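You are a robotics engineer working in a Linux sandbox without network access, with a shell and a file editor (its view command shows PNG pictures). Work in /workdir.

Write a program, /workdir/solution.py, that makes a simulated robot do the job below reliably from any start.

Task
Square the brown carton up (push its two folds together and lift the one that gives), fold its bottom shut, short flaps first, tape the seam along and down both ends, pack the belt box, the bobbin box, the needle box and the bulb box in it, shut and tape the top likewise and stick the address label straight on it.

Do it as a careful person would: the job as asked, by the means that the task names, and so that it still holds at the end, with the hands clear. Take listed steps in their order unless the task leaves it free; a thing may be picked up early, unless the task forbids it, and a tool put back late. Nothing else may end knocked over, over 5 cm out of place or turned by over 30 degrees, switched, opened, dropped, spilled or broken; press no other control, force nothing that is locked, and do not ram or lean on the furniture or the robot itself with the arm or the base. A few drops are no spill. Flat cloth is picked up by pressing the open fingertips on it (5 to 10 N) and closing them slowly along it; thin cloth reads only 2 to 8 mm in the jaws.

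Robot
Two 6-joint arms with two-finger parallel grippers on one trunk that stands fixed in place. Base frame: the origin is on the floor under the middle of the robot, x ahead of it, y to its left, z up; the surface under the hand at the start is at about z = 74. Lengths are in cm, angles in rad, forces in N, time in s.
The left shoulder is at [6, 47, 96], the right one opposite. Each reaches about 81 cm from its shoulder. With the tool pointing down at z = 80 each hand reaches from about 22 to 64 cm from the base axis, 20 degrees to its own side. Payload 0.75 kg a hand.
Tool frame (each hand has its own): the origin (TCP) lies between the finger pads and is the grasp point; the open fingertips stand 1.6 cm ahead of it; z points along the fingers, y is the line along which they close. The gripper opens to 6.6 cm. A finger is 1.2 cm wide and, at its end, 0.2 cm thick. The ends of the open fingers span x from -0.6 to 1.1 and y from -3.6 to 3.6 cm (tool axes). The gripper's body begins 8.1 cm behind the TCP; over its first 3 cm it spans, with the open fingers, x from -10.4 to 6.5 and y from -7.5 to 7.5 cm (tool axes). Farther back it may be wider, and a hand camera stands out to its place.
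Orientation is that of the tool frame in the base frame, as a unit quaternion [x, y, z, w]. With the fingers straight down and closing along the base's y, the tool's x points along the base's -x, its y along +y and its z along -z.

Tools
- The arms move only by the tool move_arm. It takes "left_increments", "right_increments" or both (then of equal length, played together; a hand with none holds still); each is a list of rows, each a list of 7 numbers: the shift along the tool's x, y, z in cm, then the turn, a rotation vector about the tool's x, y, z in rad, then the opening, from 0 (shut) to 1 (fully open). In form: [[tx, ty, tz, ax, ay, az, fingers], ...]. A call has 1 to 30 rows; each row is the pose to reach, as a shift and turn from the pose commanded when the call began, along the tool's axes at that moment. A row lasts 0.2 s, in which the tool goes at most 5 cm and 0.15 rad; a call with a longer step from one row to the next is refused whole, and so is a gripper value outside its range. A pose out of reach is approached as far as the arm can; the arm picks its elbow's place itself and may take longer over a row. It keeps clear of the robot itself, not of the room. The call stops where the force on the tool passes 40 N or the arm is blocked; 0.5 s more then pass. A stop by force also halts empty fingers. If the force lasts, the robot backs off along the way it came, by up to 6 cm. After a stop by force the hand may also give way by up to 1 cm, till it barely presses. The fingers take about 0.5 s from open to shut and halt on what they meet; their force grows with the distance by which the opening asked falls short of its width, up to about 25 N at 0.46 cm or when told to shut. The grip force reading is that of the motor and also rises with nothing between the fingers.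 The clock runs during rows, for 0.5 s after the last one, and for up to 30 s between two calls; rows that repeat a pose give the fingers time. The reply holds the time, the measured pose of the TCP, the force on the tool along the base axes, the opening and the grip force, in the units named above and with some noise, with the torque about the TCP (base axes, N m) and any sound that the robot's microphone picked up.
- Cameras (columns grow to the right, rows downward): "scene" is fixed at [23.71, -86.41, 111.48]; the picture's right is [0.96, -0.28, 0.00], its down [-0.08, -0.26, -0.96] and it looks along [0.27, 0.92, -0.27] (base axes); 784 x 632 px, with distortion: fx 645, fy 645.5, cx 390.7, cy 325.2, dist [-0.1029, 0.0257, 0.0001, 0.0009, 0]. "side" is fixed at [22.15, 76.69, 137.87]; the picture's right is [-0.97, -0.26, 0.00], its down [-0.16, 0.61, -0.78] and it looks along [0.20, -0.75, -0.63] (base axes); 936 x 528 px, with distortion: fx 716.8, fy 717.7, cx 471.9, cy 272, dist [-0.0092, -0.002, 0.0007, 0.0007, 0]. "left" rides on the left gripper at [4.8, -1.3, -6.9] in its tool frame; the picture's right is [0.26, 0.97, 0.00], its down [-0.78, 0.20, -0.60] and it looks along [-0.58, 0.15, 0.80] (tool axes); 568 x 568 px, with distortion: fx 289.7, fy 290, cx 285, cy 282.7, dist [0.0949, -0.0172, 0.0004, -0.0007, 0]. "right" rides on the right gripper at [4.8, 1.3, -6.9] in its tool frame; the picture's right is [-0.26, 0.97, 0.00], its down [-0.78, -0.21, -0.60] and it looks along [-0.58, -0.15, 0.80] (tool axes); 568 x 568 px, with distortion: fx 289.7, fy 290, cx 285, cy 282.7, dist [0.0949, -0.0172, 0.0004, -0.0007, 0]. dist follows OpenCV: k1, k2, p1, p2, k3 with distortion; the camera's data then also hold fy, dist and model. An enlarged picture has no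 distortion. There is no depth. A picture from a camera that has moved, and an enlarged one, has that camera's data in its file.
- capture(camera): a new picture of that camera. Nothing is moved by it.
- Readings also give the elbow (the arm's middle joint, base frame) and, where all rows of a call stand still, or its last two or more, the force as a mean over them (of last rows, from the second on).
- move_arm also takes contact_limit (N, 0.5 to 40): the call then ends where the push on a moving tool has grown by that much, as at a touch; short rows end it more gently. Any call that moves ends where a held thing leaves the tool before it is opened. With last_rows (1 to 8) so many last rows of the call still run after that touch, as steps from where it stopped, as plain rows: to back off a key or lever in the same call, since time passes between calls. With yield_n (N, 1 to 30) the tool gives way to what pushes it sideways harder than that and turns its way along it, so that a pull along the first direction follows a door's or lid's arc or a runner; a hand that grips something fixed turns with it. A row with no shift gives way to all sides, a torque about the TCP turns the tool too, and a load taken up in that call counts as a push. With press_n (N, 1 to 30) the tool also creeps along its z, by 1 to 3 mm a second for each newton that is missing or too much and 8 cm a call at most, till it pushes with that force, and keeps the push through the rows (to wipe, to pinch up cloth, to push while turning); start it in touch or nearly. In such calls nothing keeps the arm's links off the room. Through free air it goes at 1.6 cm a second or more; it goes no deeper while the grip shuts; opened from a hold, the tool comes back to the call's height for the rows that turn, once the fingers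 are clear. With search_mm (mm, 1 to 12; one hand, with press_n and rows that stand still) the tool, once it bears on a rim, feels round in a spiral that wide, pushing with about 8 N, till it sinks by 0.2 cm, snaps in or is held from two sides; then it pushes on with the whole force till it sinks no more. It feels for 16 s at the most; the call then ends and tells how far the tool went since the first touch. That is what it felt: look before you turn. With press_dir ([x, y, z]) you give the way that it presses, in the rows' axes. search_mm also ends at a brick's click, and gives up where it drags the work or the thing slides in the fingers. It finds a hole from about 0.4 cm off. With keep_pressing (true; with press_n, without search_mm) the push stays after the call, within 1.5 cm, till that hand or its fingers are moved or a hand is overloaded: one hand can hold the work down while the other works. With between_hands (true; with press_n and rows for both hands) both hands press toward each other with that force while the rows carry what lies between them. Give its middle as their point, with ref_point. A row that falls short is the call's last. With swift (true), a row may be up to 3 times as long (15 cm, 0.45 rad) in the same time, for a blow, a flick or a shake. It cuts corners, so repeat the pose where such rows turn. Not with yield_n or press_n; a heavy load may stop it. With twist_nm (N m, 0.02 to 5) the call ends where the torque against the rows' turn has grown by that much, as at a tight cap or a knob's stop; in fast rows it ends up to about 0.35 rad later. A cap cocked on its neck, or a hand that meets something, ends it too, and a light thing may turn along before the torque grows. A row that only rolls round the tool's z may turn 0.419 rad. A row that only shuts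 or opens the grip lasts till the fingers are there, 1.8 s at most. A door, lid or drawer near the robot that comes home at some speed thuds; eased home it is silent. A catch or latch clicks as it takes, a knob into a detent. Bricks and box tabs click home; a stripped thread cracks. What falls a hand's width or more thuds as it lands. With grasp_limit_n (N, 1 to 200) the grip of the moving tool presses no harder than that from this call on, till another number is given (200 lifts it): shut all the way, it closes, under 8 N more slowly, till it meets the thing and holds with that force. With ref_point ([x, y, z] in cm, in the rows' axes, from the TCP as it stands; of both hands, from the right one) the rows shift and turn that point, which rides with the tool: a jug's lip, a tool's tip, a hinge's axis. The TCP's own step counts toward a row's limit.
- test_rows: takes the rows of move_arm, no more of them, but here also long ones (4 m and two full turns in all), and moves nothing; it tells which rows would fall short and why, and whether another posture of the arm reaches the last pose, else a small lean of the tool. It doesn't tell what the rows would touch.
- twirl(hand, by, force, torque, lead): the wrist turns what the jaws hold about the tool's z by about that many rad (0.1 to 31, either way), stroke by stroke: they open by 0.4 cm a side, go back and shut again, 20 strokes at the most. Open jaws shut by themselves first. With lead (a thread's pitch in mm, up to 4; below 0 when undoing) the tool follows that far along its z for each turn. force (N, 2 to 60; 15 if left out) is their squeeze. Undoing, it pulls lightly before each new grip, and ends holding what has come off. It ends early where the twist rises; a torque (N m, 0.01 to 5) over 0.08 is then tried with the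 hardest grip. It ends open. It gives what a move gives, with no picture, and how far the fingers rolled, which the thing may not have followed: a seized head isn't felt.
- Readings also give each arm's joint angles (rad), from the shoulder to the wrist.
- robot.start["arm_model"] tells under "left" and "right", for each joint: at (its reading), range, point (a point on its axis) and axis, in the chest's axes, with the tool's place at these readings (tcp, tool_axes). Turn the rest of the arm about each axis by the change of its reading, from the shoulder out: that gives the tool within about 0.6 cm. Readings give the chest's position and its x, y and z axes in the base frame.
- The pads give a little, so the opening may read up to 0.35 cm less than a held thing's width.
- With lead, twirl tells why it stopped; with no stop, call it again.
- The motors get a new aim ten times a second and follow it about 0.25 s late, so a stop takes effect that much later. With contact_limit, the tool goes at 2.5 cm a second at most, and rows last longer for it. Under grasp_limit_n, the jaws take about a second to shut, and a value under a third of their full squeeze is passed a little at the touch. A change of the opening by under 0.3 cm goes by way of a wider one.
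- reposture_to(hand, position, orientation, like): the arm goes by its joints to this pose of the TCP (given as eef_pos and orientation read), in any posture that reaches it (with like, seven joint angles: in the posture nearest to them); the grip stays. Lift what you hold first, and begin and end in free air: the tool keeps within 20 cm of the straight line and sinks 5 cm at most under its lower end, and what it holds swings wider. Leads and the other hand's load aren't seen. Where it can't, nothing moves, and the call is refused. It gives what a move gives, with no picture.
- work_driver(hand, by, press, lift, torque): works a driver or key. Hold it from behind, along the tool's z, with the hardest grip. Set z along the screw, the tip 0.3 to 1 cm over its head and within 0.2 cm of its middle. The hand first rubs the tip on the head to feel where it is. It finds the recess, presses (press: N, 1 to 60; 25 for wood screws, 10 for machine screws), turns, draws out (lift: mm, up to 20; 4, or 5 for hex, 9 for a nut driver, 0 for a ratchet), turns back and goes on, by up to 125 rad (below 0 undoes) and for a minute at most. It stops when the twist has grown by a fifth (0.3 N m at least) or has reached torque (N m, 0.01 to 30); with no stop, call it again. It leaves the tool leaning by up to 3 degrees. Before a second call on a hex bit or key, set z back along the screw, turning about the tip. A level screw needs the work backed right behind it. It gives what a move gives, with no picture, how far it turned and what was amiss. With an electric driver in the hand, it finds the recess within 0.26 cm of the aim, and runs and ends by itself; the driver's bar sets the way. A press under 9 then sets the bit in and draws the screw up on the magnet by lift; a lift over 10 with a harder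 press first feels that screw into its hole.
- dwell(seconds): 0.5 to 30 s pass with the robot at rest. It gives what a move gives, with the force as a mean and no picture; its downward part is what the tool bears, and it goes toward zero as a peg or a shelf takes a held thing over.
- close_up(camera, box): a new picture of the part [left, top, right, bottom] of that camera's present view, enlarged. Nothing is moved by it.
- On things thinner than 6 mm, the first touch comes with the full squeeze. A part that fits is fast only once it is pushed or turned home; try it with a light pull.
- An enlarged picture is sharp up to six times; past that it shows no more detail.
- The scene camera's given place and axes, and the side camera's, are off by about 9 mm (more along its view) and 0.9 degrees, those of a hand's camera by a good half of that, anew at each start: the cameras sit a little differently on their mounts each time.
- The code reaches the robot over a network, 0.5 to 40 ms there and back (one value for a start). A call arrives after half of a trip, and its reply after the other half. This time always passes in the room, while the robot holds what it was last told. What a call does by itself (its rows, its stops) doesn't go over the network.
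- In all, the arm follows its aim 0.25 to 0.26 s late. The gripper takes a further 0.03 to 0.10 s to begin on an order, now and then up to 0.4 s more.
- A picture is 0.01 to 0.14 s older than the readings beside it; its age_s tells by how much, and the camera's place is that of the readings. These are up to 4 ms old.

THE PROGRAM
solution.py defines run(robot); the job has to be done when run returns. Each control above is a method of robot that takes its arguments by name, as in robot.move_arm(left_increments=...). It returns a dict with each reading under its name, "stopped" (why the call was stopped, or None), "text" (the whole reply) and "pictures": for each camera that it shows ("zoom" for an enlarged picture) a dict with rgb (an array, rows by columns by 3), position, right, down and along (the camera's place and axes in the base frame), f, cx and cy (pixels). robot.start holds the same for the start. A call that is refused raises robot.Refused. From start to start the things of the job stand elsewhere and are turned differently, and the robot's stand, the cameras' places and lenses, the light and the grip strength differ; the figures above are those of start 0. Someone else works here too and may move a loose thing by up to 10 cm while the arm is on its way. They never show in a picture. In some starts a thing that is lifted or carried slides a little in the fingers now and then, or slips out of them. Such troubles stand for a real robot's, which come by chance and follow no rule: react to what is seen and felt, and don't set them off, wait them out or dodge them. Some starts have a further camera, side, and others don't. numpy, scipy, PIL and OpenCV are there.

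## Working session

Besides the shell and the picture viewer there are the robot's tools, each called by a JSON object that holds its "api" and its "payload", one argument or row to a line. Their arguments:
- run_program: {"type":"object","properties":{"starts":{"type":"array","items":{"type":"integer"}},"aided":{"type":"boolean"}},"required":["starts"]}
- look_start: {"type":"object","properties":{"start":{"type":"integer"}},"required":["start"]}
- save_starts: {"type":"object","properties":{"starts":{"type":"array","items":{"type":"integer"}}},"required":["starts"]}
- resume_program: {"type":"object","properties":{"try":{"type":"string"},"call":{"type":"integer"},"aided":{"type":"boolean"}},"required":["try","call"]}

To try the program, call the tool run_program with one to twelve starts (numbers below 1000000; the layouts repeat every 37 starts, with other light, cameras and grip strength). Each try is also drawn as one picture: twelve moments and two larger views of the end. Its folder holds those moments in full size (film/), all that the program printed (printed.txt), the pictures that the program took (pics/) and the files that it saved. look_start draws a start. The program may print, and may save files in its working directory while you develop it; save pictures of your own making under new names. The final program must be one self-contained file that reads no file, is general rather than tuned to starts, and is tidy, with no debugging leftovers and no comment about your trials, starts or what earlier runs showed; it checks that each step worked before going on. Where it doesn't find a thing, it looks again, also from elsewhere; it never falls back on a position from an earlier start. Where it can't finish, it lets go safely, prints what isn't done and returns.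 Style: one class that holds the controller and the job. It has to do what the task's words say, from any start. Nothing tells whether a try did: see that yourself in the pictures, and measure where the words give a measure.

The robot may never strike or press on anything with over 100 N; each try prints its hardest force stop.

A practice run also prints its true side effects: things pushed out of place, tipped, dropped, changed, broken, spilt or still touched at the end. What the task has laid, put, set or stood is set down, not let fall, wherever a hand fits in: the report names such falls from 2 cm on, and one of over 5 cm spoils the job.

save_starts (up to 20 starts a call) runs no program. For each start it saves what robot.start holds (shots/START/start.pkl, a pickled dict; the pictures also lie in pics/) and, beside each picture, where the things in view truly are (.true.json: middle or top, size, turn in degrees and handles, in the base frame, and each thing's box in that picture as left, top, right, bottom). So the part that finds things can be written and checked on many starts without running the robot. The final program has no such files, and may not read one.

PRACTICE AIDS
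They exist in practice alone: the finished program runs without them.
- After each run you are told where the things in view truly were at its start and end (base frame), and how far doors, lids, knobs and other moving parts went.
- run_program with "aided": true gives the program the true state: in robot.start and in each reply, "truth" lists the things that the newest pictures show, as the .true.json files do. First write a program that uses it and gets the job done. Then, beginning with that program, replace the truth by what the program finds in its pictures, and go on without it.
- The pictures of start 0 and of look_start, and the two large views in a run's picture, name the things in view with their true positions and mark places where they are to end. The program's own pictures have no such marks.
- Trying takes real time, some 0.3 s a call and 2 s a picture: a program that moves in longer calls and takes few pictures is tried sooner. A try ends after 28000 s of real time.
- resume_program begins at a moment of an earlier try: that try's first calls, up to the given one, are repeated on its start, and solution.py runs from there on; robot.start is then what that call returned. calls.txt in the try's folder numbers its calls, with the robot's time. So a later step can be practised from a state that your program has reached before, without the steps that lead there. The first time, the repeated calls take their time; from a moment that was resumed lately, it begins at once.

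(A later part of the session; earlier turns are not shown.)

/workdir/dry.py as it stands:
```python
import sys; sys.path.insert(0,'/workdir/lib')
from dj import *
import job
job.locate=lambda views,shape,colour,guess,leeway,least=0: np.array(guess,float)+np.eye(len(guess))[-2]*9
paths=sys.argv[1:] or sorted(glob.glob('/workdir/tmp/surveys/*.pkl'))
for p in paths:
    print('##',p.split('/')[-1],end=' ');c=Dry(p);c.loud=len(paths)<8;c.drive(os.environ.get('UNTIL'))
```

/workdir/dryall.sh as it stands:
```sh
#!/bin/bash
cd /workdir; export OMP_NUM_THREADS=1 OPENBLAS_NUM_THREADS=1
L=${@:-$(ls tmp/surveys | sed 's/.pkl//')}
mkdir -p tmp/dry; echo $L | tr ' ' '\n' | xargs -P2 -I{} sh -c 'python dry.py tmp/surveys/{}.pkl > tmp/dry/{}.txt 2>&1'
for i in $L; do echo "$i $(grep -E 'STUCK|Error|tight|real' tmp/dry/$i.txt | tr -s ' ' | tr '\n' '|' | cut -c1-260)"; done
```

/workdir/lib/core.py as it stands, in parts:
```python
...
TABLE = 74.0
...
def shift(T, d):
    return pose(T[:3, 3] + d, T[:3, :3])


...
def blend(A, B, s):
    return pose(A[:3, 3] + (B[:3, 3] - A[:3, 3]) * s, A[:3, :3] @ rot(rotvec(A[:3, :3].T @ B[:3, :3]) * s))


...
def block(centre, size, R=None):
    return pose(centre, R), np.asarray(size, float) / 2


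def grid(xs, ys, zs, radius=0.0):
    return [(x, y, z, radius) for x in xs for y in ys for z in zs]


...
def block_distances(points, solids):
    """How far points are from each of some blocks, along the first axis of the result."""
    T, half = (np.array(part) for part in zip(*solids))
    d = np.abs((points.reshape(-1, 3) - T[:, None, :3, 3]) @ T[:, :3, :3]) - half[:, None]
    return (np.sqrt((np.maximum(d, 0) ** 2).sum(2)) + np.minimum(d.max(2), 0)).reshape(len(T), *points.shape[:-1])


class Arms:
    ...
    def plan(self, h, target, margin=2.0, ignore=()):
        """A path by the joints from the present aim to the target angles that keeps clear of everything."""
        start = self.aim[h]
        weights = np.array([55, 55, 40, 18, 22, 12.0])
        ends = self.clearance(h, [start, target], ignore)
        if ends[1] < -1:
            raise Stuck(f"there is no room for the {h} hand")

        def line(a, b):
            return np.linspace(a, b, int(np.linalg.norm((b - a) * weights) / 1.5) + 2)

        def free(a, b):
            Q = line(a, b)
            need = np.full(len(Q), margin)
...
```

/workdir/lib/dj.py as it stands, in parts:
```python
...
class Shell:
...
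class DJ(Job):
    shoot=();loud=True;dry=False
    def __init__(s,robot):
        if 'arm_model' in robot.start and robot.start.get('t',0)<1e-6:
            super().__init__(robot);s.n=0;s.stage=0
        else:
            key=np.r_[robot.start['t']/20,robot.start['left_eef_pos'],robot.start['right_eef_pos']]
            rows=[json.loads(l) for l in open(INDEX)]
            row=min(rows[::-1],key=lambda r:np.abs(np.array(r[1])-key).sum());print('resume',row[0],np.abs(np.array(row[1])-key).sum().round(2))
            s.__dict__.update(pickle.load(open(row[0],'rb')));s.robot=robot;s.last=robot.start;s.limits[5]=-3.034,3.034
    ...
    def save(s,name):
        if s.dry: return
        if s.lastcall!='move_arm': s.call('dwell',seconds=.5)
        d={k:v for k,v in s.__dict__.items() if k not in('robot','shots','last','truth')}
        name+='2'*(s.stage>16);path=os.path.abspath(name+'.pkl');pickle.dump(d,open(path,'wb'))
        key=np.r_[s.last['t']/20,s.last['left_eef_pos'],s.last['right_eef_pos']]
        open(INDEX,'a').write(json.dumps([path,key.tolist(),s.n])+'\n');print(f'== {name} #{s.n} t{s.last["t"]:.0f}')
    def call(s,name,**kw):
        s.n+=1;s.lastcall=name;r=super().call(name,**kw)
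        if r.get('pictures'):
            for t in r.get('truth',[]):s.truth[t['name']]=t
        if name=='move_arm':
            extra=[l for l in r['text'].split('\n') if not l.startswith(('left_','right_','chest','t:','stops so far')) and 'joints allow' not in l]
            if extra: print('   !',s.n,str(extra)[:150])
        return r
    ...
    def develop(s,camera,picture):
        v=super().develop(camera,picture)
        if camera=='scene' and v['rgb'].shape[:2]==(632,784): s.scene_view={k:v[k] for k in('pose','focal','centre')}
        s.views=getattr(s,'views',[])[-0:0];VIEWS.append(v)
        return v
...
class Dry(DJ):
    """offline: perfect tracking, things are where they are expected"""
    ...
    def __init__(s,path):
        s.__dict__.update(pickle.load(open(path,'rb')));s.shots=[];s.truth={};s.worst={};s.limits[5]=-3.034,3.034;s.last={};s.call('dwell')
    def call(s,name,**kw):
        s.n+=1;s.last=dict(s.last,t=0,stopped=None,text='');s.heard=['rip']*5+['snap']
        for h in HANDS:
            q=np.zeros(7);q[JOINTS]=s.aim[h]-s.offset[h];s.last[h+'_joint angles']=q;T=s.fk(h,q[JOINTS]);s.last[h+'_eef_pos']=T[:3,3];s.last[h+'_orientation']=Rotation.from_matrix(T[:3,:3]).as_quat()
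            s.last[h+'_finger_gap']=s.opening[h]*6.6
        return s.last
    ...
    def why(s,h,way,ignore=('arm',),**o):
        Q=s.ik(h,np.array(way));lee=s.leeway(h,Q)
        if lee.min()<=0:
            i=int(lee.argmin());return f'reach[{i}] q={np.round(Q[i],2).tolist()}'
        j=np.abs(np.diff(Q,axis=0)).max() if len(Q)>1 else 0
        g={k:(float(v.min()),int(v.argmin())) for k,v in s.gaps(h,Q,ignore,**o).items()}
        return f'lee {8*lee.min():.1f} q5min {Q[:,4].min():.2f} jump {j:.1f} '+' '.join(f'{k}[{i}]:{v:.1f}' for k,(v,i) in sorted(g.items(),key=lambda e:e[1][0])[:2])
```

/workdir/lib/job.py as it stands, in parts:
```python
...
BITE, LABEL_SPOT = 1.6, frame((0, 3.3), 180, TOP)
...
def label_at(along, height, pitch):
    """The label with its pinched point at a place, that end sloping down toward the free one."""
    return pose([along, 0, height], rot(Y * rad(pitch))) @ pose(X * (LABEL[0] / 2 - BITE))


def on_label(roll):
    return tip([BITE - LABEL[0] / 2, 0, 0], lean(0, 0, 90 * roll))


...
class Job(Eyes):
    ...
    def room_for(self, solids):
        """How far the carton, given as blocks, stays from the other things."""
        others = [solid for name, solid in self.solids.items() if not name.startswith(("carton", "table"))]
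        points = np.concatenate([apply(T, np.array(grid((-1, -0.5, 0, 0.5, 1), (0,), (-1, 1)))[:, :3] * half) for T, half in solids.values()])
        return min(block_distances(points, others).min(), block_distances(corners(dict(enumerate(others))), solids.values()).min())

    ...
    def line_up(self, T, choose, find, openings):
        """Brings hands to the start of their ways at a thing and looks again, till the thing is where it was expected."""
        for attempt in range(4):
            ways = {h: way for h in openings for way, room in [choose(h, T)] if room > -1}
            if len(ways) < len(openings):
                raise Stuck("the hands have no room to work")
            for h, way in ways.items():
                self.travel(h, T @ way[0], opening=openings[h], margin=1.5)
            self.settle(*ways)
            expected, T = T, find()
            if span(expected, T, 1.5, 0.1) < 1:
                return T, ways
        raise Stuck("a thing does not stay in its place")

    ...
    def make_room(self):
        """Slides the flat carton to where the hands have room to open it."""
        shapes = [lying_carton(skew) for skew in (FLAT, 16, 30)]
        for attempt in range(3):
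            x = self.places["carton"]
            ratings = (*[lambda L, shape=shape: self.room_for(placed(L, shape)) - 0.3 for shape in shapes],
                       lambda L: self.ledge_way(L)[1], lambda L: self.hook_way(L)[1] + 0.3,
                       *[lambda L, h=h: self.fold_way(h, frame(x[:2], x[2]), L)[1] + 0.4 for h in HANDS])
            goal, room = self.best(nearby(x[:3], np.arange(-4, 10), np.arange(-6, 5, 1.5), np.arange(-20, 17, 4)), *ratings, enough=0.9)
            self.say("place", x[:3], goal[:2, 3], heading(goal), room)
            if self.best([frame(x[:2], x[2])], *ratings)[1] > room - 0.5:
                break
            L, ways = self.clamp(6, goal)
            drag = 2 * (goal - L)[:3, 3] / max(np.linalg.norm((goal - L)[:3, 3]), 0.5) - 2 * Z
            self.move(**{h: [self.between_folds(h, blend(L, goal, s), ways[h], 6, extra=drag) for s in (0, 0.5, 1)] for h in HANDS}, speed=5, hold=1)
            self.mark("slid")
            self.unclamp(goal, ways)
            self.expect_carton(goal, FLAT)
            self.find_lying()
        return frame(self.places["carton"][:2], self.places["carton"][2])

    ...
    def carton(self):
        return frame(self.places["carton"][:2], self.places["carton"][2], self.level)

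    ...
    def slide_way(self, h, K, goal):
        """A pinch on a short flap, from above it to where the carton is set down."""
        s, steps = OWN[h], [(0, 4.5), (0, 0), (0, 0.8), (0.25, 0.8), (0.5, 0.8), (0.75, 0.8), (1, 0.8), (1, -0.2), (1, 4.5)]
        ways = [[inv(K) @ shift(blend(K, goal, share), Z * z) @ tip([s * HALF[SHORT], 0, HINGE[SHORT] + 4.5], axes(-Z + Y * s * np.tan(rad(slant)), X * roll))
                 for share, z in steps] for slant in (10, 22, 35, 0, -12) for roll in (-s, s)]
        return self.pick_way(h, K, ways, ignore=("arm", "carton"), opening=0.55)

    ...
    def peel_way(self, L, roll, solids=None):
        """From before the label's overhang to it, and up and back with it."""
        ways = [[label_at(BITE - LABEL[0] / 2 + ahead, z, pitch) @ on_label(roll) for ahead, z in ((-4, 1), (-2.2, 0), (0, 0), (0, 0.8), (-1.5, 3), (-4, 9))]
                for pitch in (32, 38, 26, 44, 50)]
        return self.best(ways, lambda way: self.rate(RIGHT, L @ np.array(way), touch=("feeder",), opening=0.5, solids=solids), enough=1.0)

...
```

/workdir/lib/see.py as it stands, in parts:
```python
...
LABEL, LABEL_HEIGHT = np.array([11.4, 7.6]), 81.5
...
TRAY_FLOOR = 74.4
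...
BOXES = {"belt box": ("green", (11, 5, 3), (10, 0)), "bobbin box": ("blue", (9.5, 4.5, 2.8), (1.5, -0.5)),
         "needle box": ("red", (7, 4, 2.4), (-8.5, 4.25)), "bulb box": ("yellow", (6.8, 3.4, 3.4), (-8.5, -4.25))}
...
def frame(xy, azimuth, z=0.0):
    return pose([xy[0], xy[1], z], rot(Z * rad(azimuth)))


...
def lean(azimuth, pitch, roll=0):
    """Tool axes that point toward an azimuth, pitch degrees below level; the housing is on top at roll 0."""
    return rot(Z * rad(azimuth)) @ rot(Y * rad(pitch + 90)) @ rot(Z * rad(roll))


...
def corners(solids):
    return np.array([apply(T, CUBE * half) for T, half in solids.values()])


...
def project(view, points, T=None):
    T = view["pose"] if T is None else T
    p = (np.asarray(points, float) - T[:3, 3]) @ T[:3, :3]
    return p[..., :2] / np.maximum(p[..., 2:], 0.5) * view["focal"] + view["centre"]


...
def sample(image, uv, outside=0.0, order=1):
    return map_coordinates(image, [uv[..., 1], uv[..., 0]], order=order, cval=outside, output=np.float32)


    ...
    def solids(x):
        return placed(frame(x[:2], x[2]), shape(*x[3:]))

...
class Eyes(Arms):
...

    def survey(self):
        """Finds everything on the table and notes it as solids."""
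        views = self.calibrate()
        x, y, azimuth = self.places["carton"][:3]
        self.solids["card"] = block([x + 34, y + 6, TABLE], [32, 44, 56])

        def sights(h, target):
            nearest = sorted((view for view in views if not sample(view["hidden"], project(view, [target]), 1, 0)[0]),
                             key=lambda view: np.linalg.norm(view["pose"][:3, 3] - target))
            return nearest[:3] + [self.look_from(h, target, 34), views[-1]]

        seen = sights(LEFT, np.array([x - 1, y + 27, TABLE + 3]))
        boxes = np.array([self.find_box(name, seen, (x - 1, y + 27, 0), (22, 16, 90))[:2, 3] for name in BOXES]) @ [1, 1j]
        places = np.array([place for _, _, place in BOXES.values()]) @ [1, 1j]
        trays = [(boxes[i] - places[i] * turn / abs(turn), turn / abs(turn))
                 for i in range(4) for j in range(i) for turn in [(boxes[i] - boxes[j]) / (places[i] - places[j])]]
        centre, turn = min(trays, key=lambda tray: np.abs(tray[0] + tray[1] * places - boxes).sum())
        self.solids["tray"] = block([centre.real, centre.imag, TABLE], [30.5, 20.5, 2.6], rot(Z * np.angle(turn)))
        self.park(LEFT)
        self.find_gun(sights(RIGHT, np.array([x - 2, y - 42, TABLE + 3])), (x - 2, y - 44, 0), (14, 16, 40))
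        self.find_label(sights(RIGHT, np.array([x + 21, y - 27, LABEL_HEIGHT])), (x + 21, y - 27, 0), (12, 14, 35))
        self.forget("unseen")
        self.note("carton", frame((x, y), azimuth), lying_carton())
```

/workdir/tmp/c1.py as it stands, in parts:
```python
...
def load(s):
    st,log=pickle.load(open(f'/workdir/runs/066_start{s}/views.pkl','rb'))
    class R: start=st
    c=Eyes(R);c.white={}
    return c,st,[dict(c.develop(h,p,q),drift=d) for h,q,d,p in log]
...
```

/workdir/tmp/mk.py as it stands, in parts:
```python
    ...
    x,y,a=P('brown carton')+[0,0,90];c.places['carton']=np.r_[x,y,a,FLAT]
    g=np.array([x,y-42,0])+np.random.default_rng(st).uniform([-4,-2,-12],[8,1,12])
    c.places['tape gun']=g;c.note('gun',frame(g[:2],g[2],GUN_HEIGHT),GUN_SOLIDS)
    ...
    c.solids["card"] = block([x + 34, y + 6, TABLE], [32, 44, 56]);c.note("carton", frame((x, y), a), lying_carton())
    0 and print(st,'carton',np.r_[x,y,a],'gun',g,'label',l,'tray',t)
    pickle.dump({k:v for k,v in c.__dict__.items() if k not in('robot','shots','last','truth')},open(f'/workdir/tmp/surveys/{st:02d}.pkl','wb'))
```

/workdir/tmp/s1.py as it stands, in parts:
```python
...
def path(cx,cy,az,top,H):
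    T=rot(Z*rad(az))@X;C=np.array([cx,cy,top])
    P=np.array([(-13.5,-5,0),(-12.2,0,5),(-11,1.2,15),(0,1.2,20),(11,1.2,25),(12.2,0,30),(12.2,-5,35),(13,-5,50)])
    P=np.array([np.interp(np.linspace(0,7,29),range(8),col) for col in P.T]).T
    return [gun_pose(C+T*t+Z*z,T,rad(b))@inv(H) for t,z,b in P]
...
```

View /workdir/tmp/m.png

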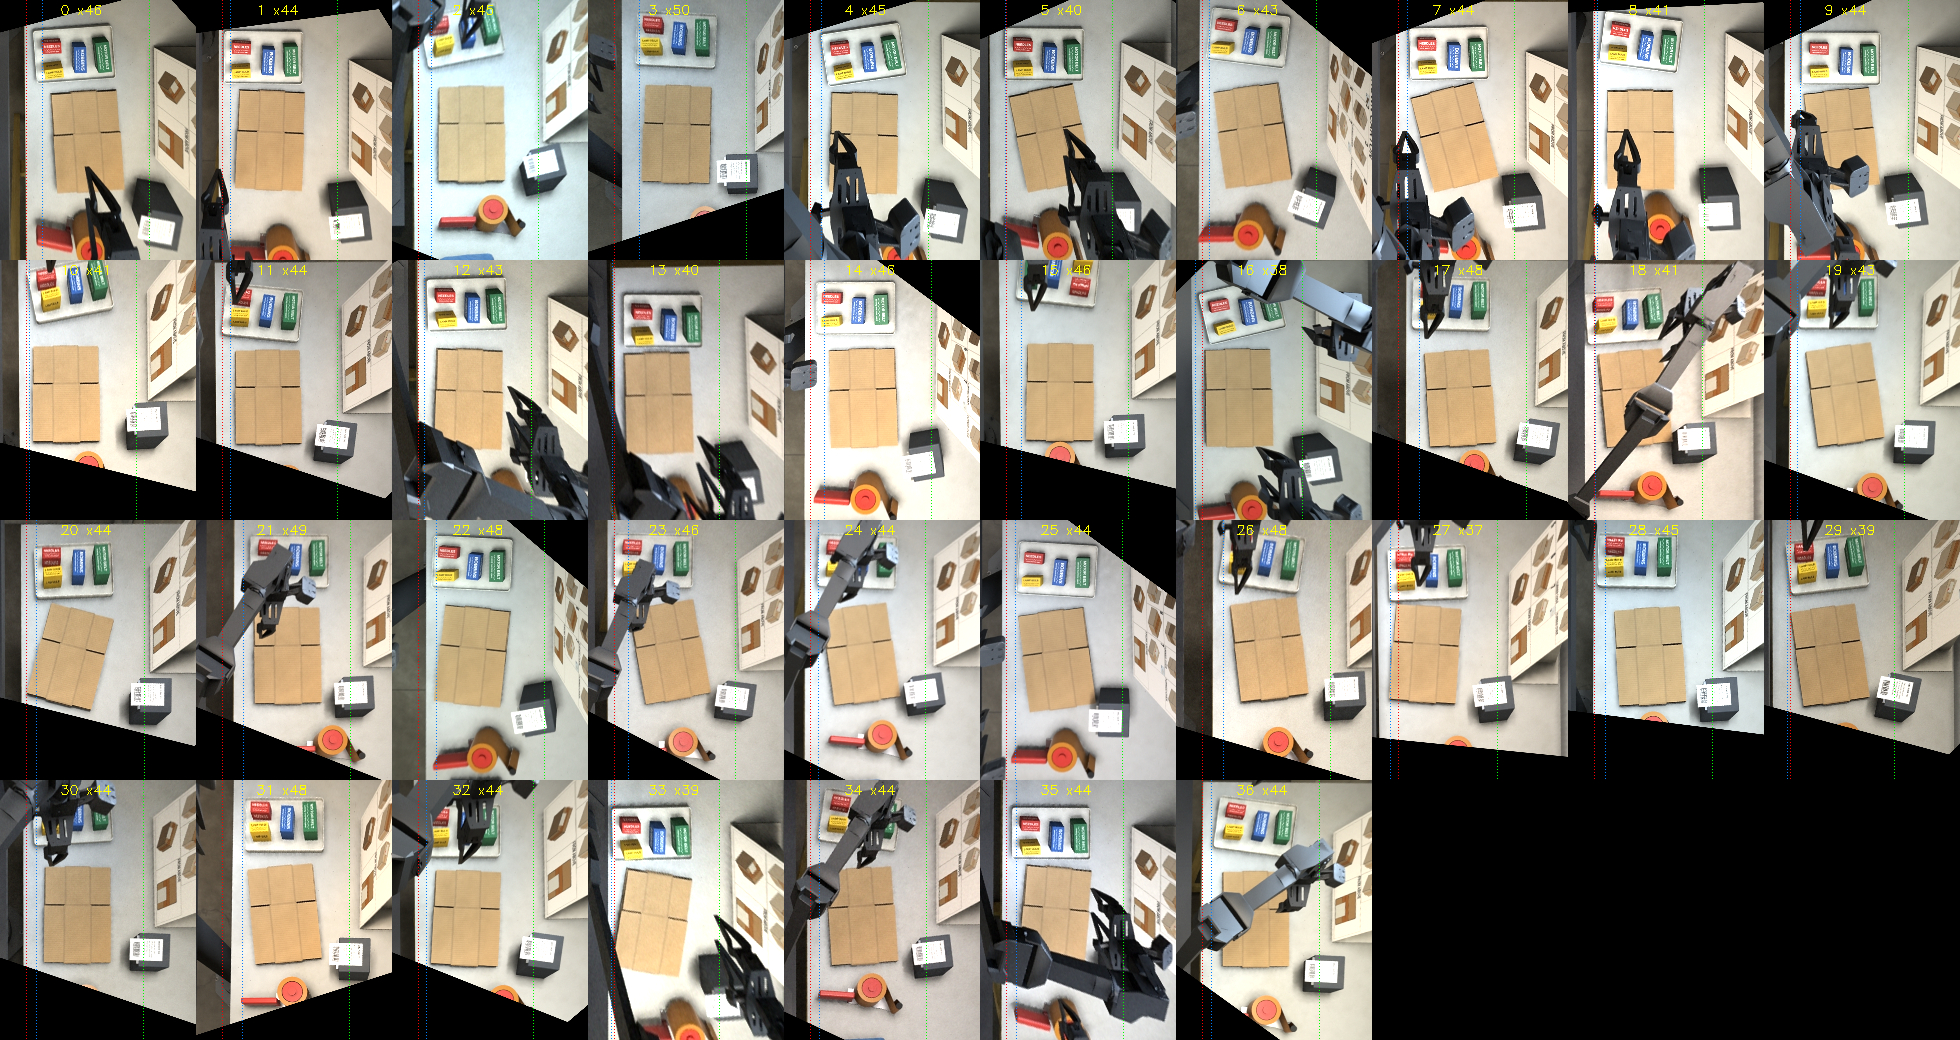

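```bash
cd /workdir; python - <<'E'
s=open('lib/see.py').read()
s=s.replace('''        self.solids["card"] = block([x + 34, y + 6, TABLE], [32, 44, 56])
''','''        self.solids["card"] = block([x + 42, y + 6, TABLE], [32, 44, 56])
        self.edge = self.table_edge(views, x, y)
''')
s=s.replace('''    def survey(self):''','''    def table_edge(self, views, x, y):
        """How far ahead the light table top begins, before the flat carton at x, y."""
        xs = np.arange(x - 14, 17, -0.5)
        spots = np.array(grid(xs, y + np.arange(-30, 20, 2), (TABLE,)))[:, :3]
        light = [np.where(sample(view["hidden"], uv, 1, 0) == 0, sample(view["rgb"][..., 1], uv, 0, 0) / view["grey"][1], np.nan).reshape(len(xs), -1)
                 for view in views for uv in [project(view, spots)]]
        return np.max(xs[np.nanmedian(np.concatenate(light, 1), 1) < 0.6], initial=17)

    def survey(self):''')
open('lib/see.py','w').write(s)
s=open('lib/job.py').read()
s=s.replace('''        return min(block_distances(points, others).min(), block_distances(corners(dict(enumerate(others))), solids.values()).min())''','''        return min(block_distances(points, others).min(), block_distances(corners(dict(enumerate(others))), solids.values()).min(),
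                   points[:, 0].mean() - self.edge - 4.5)''')
s=s.replace('"""How far the carton, given as blocks, stays from the other things."""','"""How far the carton, given as blocks, stays from the other things and from toppling over the table\'s edge."""')
s=s.replace("if room > -1}","if room > -1.5}")
s=s.replace("np.arange(-4, 10), np.arange(-6, 5, 1.5), np.arange(-20, 17, 4))","np.arange(-4, 11), np.arange(-6, 5, 1.5), np.arange(-20, 17, 4))")
open('lib/job.py','w').write(s)
s=open('lib/core.py').read()
s=s.replace("if ends[1] < -1:","if ends[1] < -1.6:")
open('lib/core.py','w').write(s)
s=open('tmp/mk.py').read()
s=s.replace("x + 34, y + 6","x + 42, y + 6").replace("    0 and print","    c.edge=x-19.5\n    0 and print")
s=s.replace("g=np.array([x,y-42,0])+np.random.default_rng(st).uniform([-4,-2,-12],[8,1,12])","g=np.array([x,y-42,0])+np.random.default_rng(st).uniform([-4,-3,-14],[8,2,14])\n    if st in(8,17,15,34): g[1]=y-37.5")
open('tmp/mk.py','w').write(s)
s=open('lib/dj.py').read()
s=s.replace("    shoot=();loud=True;dry=False","    shoot=();loud=True;dry=False;edge=28")
open('lib/dj.py','w').write(s)
E
python tmp/mk.py; ls runs/066_start*/; cat > tmp/q4.py <<'E'
import sys; sys.path.insert(0,'/workdir/lib')
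from dj import *
L=pickle.load(open('/workdir/tmp/layouts.pkl','rb'))
o=[]
for n in range(37):
    start=pickle.load(open(f'/workdir/shots/{n}/start.pkl','rb'));j=Job(Shell(start));x,y=L[n]['brown carton']['centre'][:2]
    views=[j.develop(k,p) for k,p in start['pictures'].items()]
    o.append((n,x,j.table_edge(views,x,y)))
print([(n,round(e,1),round(float(e-x))) for n,x,e in [(a,b,float(c)) for a,b,c in o]])
E
python tmp/q4.py 2>&1 | tail -3; time ./dryall.sh
```

```text
runs/066_start0/:
calls.txt
film
film.png
pics
printed.txt
solution.py
views.pkl

runs/066_start7/:
calls.txt
film
film.png
pics
printed.txt
solution.py
views.pkl
[(0, 24.0, -22), (1, 24.0, -20), (2, 22.9, -22), (3, 27.9, -22), (4, 24.1, -20), (5, 18.6, -22), (6, 23.7, -20), (7, 23.9, -20), (8, 24.4, -17), (9, 23.9, -20), (10, 21.9, -20), (11, 22.6, -21), (12, 21.7, -21), (13, 24.1, -16), (14, 22.2, -24), (15, 22.3, -24), (16, 19.2, -18), (17, 27.5, -21), (18, 20.9, -20), (19, 23.2, -20), (20, 22.9, -22), (21, 27.6, -21), (22, 27.5, -20), (23, 22.7, -23), (24, 22.6, -21), (25, 23.7, -20), (26, 28.5, -20), (27, 17.2, -20), (28, 24.1, -20), (29, 19.2, -20), (30, 22.6, -22), (31, 28.1, -20), (32, 23.0, -20), (33, 17.0, -22), (34, 23.2, -20), (35, 23.7, -20), (36, 24.0, -20)]
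00  tight label up {'r:feeder': 0.0, "r:feeder's label": -0.1}|real 20s|
01  tight pinch {'l:platform': 0.1}| tight at label {'r:gun roll 3': 0.0}|real 26s|
02 STUCK the hands have no room to work ['take_label:790', 'line_up:151']|real 25s|
03 real 19s|
04  tight label up {'r:feeder': 0.0, "r:feeder's label": -0.1}|real 23s|
05  tight label up {'r:feeder': 0.0, "r:feeder's label": -0.1}|real 23s|
06 STUCK the hands have no room to work ['pack:761', 'pack_box:733', 'line_up:151']|real 157s|
07  tight clamp {'r:gun roll 4': 0.1}| tight at label {'r:gun roll 3': 0.2, 'r:gun roll 4': 0.2}|real 27s|
08  tight clamp {'r:gun roll 5': 0.3}|real 59s|
09 STUCK the hands have no room to work ['to_work:468', 'slide:428', 'line_up:151']|real 6s|
10 real 33s|
11  tight pinch {'l:platform': 0.1}| tight label up {'r:feeder': 0.0, "r:feeder's label": -0.1}|real 21s|
12  tight pinch {'l:platform': 0.1}| tight label up {'r:feeder': 0.0, "r:feeder's label": -0.1}|real 31s|
13  tight at label {'r:gun roll 2': 0.1, 'r:gun roll 3': -0.1}| tight label up {'r:feeder': 0.0, "r:feeder's label": -0.1}|real 32s|
14 real 21s|
15 real 27s|
16 real 32s|
17 real 30s|
18  tight label up {'r:feeder': -1.2, "r:feeder's label": -1.6}|real 25s|
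19  tight clamp {'r:gun roll 4': 0.2, 'r:gun roll 5': 0.2, 'r:gun roll 6': 0.2}|STUCK no free way for the left hand ['pack:761', 'pack_box:733', 'line_up:153', 'travel:414', 'plan:326']|real 29s|
20 real 25s|
21  tight label up {'r:feeder': -1.2, "r:feeder's label": -1.6}|real 17s|
22 real 22s|
23  tight label up {'r:feeder': -1.2, "r:feeder's label": -1.6}|real 21s|
24 real 26s|
25  tight label up {'r:feeder': 0.0, "r:feeder's label": -0.1}|real 24s|
26 real 19s|
27  tight label up {'r:feeder': 0.0, "r:feeder's label": -0.1}|STUCK a pose is out of the left hand's reach ['stick_label:826', 'travel:410']|real 26s|
28 real 23s|
29  tight label up {'r:feeder': 0.0, "r:feeder's label": -0.1}|real 24s|
30 STUCK the hands have no room to work ['to_work:468', 'slide:428', 'line_up:151']|real 8s|
31 real 17s|
32  tight pinch {'l:platform': 0.1}| tight label up {'r:feeder': -1.2, "r:feeder's label": -1.6}|real 24s|
33  tight label up {'r:feeder': 0.0, "r:feeder's label": -0.1}|real 21s|
34 real 34s|
35  tight label up {'r:feeder': -1.2, "r:feeder's label": -1.6}|real 21s|
36 real 18s|
real	8m52.603s
user	16m27.894s
sys	0m46.502s
```

```bash
cd /workdir; python - <<'E'
s=open('lib/dj.py').read()
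s=s.replace("        if s.dry: return\n        if s.lastcall","        if s.dry: return pickle.dump({k:v for k,v in s.__dict__.items() if k not in('robot','shots','last','truth')},open(f'/workdir/tmp/dry/{s.tag}_last.pkl','wb'))\n        if s.lastcall")
s=s.replace("s.last={};s.call('dwell')","s.last={};s.call('dwell');s.tag=os.path.basename(path)[:2]")
open('lib/dj.py','w').write(s)
s=open('lib/job.py').read()
s=s.replace("(-1.5, 3), (-4, 9))]","(-1.5, 3), (-4, 11))]")
open('lib/job.py','w').write(s)
E
for n in 02 06 09 19 27 30; do echo "-- $n"; grep -E "at \[|room|place" tmp/dry/$n.txt | cut -c1-80; done; ./dryall.sh 02 09 19 27 30 06
```

```text
-- 02
## 02.pkl    place [ 45.4 -12.1   0. ] [ 44.4 -10.6] -8.0 0.9
   stand at [ 39.  -18.8] 90.0 right 0.9
   bend at [41. -6.] 70.0 1.5
   work at [38.5 -9. ] 145.0 1.3
   pack at [34. -6.] 175.0 1.0
   belt box room 0.9 [ 51.7  20.  -77. ]
   bobbin box room 0.9 [ 43.5  18.  -82. ]
   needle box room 0.9 [32.8 20.8  9. ]
   bulb box room 0.5 [34.3 12.4 14. ]
   work at [38.5 -9. ] 145.0 -98.7
STUCK the hands have no room to work ['take_label:790', 'line_up:151']
-- 06
## 06.pkl    place [43.2  4.2  9. ] [44.2  4.2] 5.0 0.9
   place [44.2  4.2  5. ] [44.2  4.2] 5.0 0.9
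   stand at [37.  -2.5] 110.0 left 0.7
   bend at [38. -3.] 70.0 1.5
   work at [38.5 -9. ] 145.0 1.3
   pack at [36. -2.] -175.0 -98.5
   belt box room 0.9 [ 52.8  33.  -95. ]
   bobbin box room 0.9 [  44.3   33.5 -100. ]
STUCK the hands have no room to work ['pack:761', 'pack_box:733', 'line_up:151']
-- 09
## 09.pkl    place [44.4 -8.7  6. ] [44.4 -8.7] 2.0 0.5
   stand at [ 39.  -15.4] 90.0 right 0.9
   bend at [38. -9.] 50.0 1.5
   work at [ 38.5 -10.5] 145.0 1.3
STUCK the hands have no room to work ['to_work:468', 'slide:428', 'line_up:151']
-- 19
## 19.pkl    place [43.2 -9.   8. ] [45.2 -7.5] 4.0 0.9
   place [45.2 -7.5  4. ] [45.2 -7.5] 4.0 0.9
   stand at [ 39.  -14.2] 90.0 right 0.9
   bend at [38. -6.] 60.0 1.5
   work at [38.5 -9. ] 145.0 1.3
   pack at [36. -4.] -165.0 1.0
   belt box room 0.9 [ 51.6  18.6 -88. ]
   bobbin box room 0.6 [ 43.1  18.1 -93. ]
   needle box room 0.9 [33.1 22.9 -2. ]
-- 27
## 27.pkl    place [37.2 -3.2 -5. ] [44.2 -4.7] -13.0 0.6
   place [ 44.2  -4.7 -13. ] [44.2 -6.2] -17.0 0.9
   stand at [ 39.  -11.3] 90.0 left 0.9
   bend at [38. -6.] 70.0 1.5
   work at [37. -9.] 145.0 1.3
   pack at [36. -4.] -175.0 1.0
   belt box room 0.9 [ 47.8  20.4 -86. ]
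   bobbin box room 0.9 [ 39.3  19.7 -91. ]
   needle box room 0.9 [29.2 24.1  0. ]
   bulb box room 0.7 [29.4 15.6  5. ]
   work at [ 34.  -13.5] 130.0 0.8
-- 30
## 30.pkl    place [ 44.1 -12.6  -1. ] [ 47.1 -11.1] -1.0 0.9
   stand at [ 39.  -19.3] 90.0 right 0.9
   bend at [41. -6.] 60.0 1.5
   work at [38.5 -9. ] 145.0 1.3
STUCK the hands have no room to work ['to_work:468', 'slide:428', 'line_up:151']
02 STUCK the hands have no room to work ['take_label:790', 'line_up:151']|real 23s|
09 STUCK the hands have no room to work ['to_work:468', 'slide:428', 'line_up:151']|real 5s|
19  tight clamp {'r:gun roll 4': 0.2, 'r:gun roll 5': 0.2, 'r:gun roll 6': 0.2}|STUCK no free way for the left hand ['pack:761', 'pack_box:733', 'line_up:153', 'travel:414', 'plan:326']|real 26s|
27 STUCK a pose is out of the left hand's reach ['stick_label:826', 'travel:410']|real 25s|
30 STUCK the hands have no room to work ['to_work:468', 'slide:428', 'line_up:151']|real 8s|
06 STUCK the hands have no room to work ['pack:761', 'pack_box:733', 'line_up:151']|real 153s|
```

```bash
cd /workdir; cat > tmp/q1.py <<'E'
import sys; sys.path.insert(0,'/workdir/lib')
from dj import *
D=lambda n:Dry(f'/workdir/tmp/dry/{n:02d}_last.pkl')
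c=D(2);x=c.places['address label'];L=frame(x[:2],x[2],LABEL_HEIGHT);print('02 label',x,'gun',c.places['tape gun'])
for roll in(1,-1):
  for pitch in(20,26,32,44,50,56):
    way=[L@label_at(BITE - LABEL[0] / 2 + ahead, z, pitch) @ on_label(roll) for ahead, z in ((-4, 1), (-2.2, 0), (0, 0), (0, 0.8), (-1.5, 3), (-4, 11))]
    print('  ',roll,pitch,c.why(RIGHT,way,touch=('feeder',),opening=.5))
for n in(9,30):
    c=D(n);K=c.carton();print(n,c.places['carton'][:3])
    for h in HANDS:
      for sh in(1,.7,.5,.3,.1,0):
        w,r=c.slide_way(h,K,blend(K,frame((38.5,-9),145,c.level),sh));print('  ',h,sh,round(r,1),c.why(h,K@np.array(w),('arm','carton'),opening=.55))
c=D(6);print(6,{n:c.places[n] for n in BOXES})
x=c.places['needle box'];B=frame(x[:2],x[2],TRAY_FLOOR+1.2)
for pitch in(88,76,64):
  for turn in(0,180):
    print('  ',pitch,turn,c.why(LEFT,[shift(B@frame((0,0),turn)@tip([0,0,0],lean(0,pitch)),Z*z) for z in(6,3,0)],('arm','needle box'),opening=.85,touch=('tray','table')))
E
python tmp/q1.py
```

```text
02 label [ 67.3 -37.2  13. ] gun [ 43.6 -55.8   8.8]
   1 20 reach[1] q=[0.11, 0.66, 2.05, 2.98, 0.79, -1.5]
   1 26 reach[1] q=[0.11, 0.61, 2.03, 2.96, 0.62, -1.47]
   1 32 reach[5] q=[0.11, 0.25, 2.04, 2.56, 0.18, -1.06]
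   1 44 reach[3] q=[0.13, 0.56, 1.78, 1.59, 0.07, -0.09]
   1 50 reach[0] q=[0.12, 0.47, 1.88, 0.61, 0.12, 0.88]
   1 56 lee 0.1 q5min 0.28 jump 0.2 feeder's label[2]:4.2 feeder[2]:5.8
   -1 20 reach[1] q=[0.11, 0.66, 2.05, 2.98, 0.79, 1.64]
   -1 26 reach[1] q=[0.11, 0.61, 2.03, 2.96, 0.62, 1.67]
   -1 32 reach[5] q=[0.11, 0.25, 2.04, 2.56, 0.18, 2.08]
   -1 44 reach[3] q=[0.13, 0.56, 1.78, 1.59, 0.07, 3.06]
   -1 50 reach[0] q=[0.12, 0.47, 1.88, 0.61, 0.12, -2.26]
   -1 56 lee 0.1 q5min 0.28 jump 0.2 feeder's label[2]:4.2 feeder[2]:5.8
9 [38. -9. 50.]
   left 1 -99.0 reach[0] q=[0.87, nan, nan, nan, nan, nan]
   left 0.7 -99.0 reach[0] q=[0.87, nan, nan, nan, nan, nan]
   left 0.5 -99.0 reach[0] q=[0.87, nan, nan, nan, nan, nan]
   left 0.3 -99.0 reach[0] q=[0.87, nan, nan, nan, nan, nan]
   left 0.1 -99.0 reach[0] q=[0.87, nan, nan, nan, nan, nan]
   left 0 -99.0 reach[0] q=[0.87, nan, nan, nan, nan, nan]
   right 1 1.5 lee 4.8 q5min 1.20 jump 0.5 platform[1]:16.1 card[7]:16.3
   right 0.7 1.5 lee 4.8 q5min 1.18 jump 0.4 platform[1]:16.1 card[7]:18.8
   right 0.5 1.5 lee 4.8 q5min 1.17 jump 0.3 platform[1]:16.1 table[7]:21.5
   right 0.3 1.5 lee 4.8 q5min 1.20 jump 0.2 platform[1]:16.1 table[7]:21.5
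   right 0.1 1.5 lee 4.8 q5min 1.27 jump 0.1 platform[1]:16.1 table[7]:21.5
   right 0 1.5 lee 4.8 q5min 1.32 jump 0.1 platform[7]:16.0 table[7]:21.5
30 [41. -6. 60.]
   left 1 -99.0 reach[0] q=[0.8, nan, nan, nan, nan, nan]
   left 0.7 -99.0 reach[0] q=[0.8, nan, nan, nan, nan, nan]
   left 0.5 -99.0 reach[0] q=[0.8, nan, nan, nan, nan, nan]
   left 0.3 -99.0 reach[0] q=[0.8, nan, nan, nan, nan, nan]
   left 0.1 -99.0 reach[0] q=[0.8, nan, nan, nan, nan, nan]
   left 0 -99.0 reach[0] q=[0.8, nan, nan, nan, nan, nan]
   right 1 1.5 lee 4.8 q5min 1.23 jump 0.5 card[7]:16.0 platform[1]:19.6
   right 0.7 1.5 lee 4.8 q5min 1.21 jump 0.3 card[7]:17.3 platform[1]:19.6
   right 0.5 1.5 lee 4.8 q5min 1.20 jump 0.2 card[7]:19.5 platform[1]:19.6
   right 0.3 1.5 lee 4.8 q5min 1.22 jump 0.1 platform[1]:19.6 table[7]:21.5
   right 0.1 1.5 lee 4.8 q5min 1.28 jump 0.1 platform[1]:19.6 table[7]:21.5
   right 0 1.5 lee 4.8 q5min 1.32 jump 0.1 platform[7]:19.5 table[7]:21.5
6 {'belt box': array([ 52.8,  33. , -95. ]), 'bobbin box': array([  44.3,   33.5, -100. ]), 'needle box': array([34.9, 39.3, -9. ]), 'bulb box': array([33.9, 30.9, -4. ])}
   88 0 lee 2.3 q5min 0.49 jump 0.1 bulb box[2]:2.7 tray[2]:5.2
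   88 180 reach[2] q=[0.26, 0.31, 2.28, 0.01, 0.59, -3.05]
   76 0 reach[2] q=[0.28, 0.22, 2.5, -0.17, 0.18, 0.29]
   76 180 reach[2] q=[0.24, 0.42, 2.1, 0.03, 0.86, -3.07]
   64 0 reach[1] q=[0.31, 0.08, 2.64, -2.03, 0.07, 2.16]
   64 180 reach[2] q=[0.24, 0.55, 1.93, 0.04, 1.12, -3.09]
```

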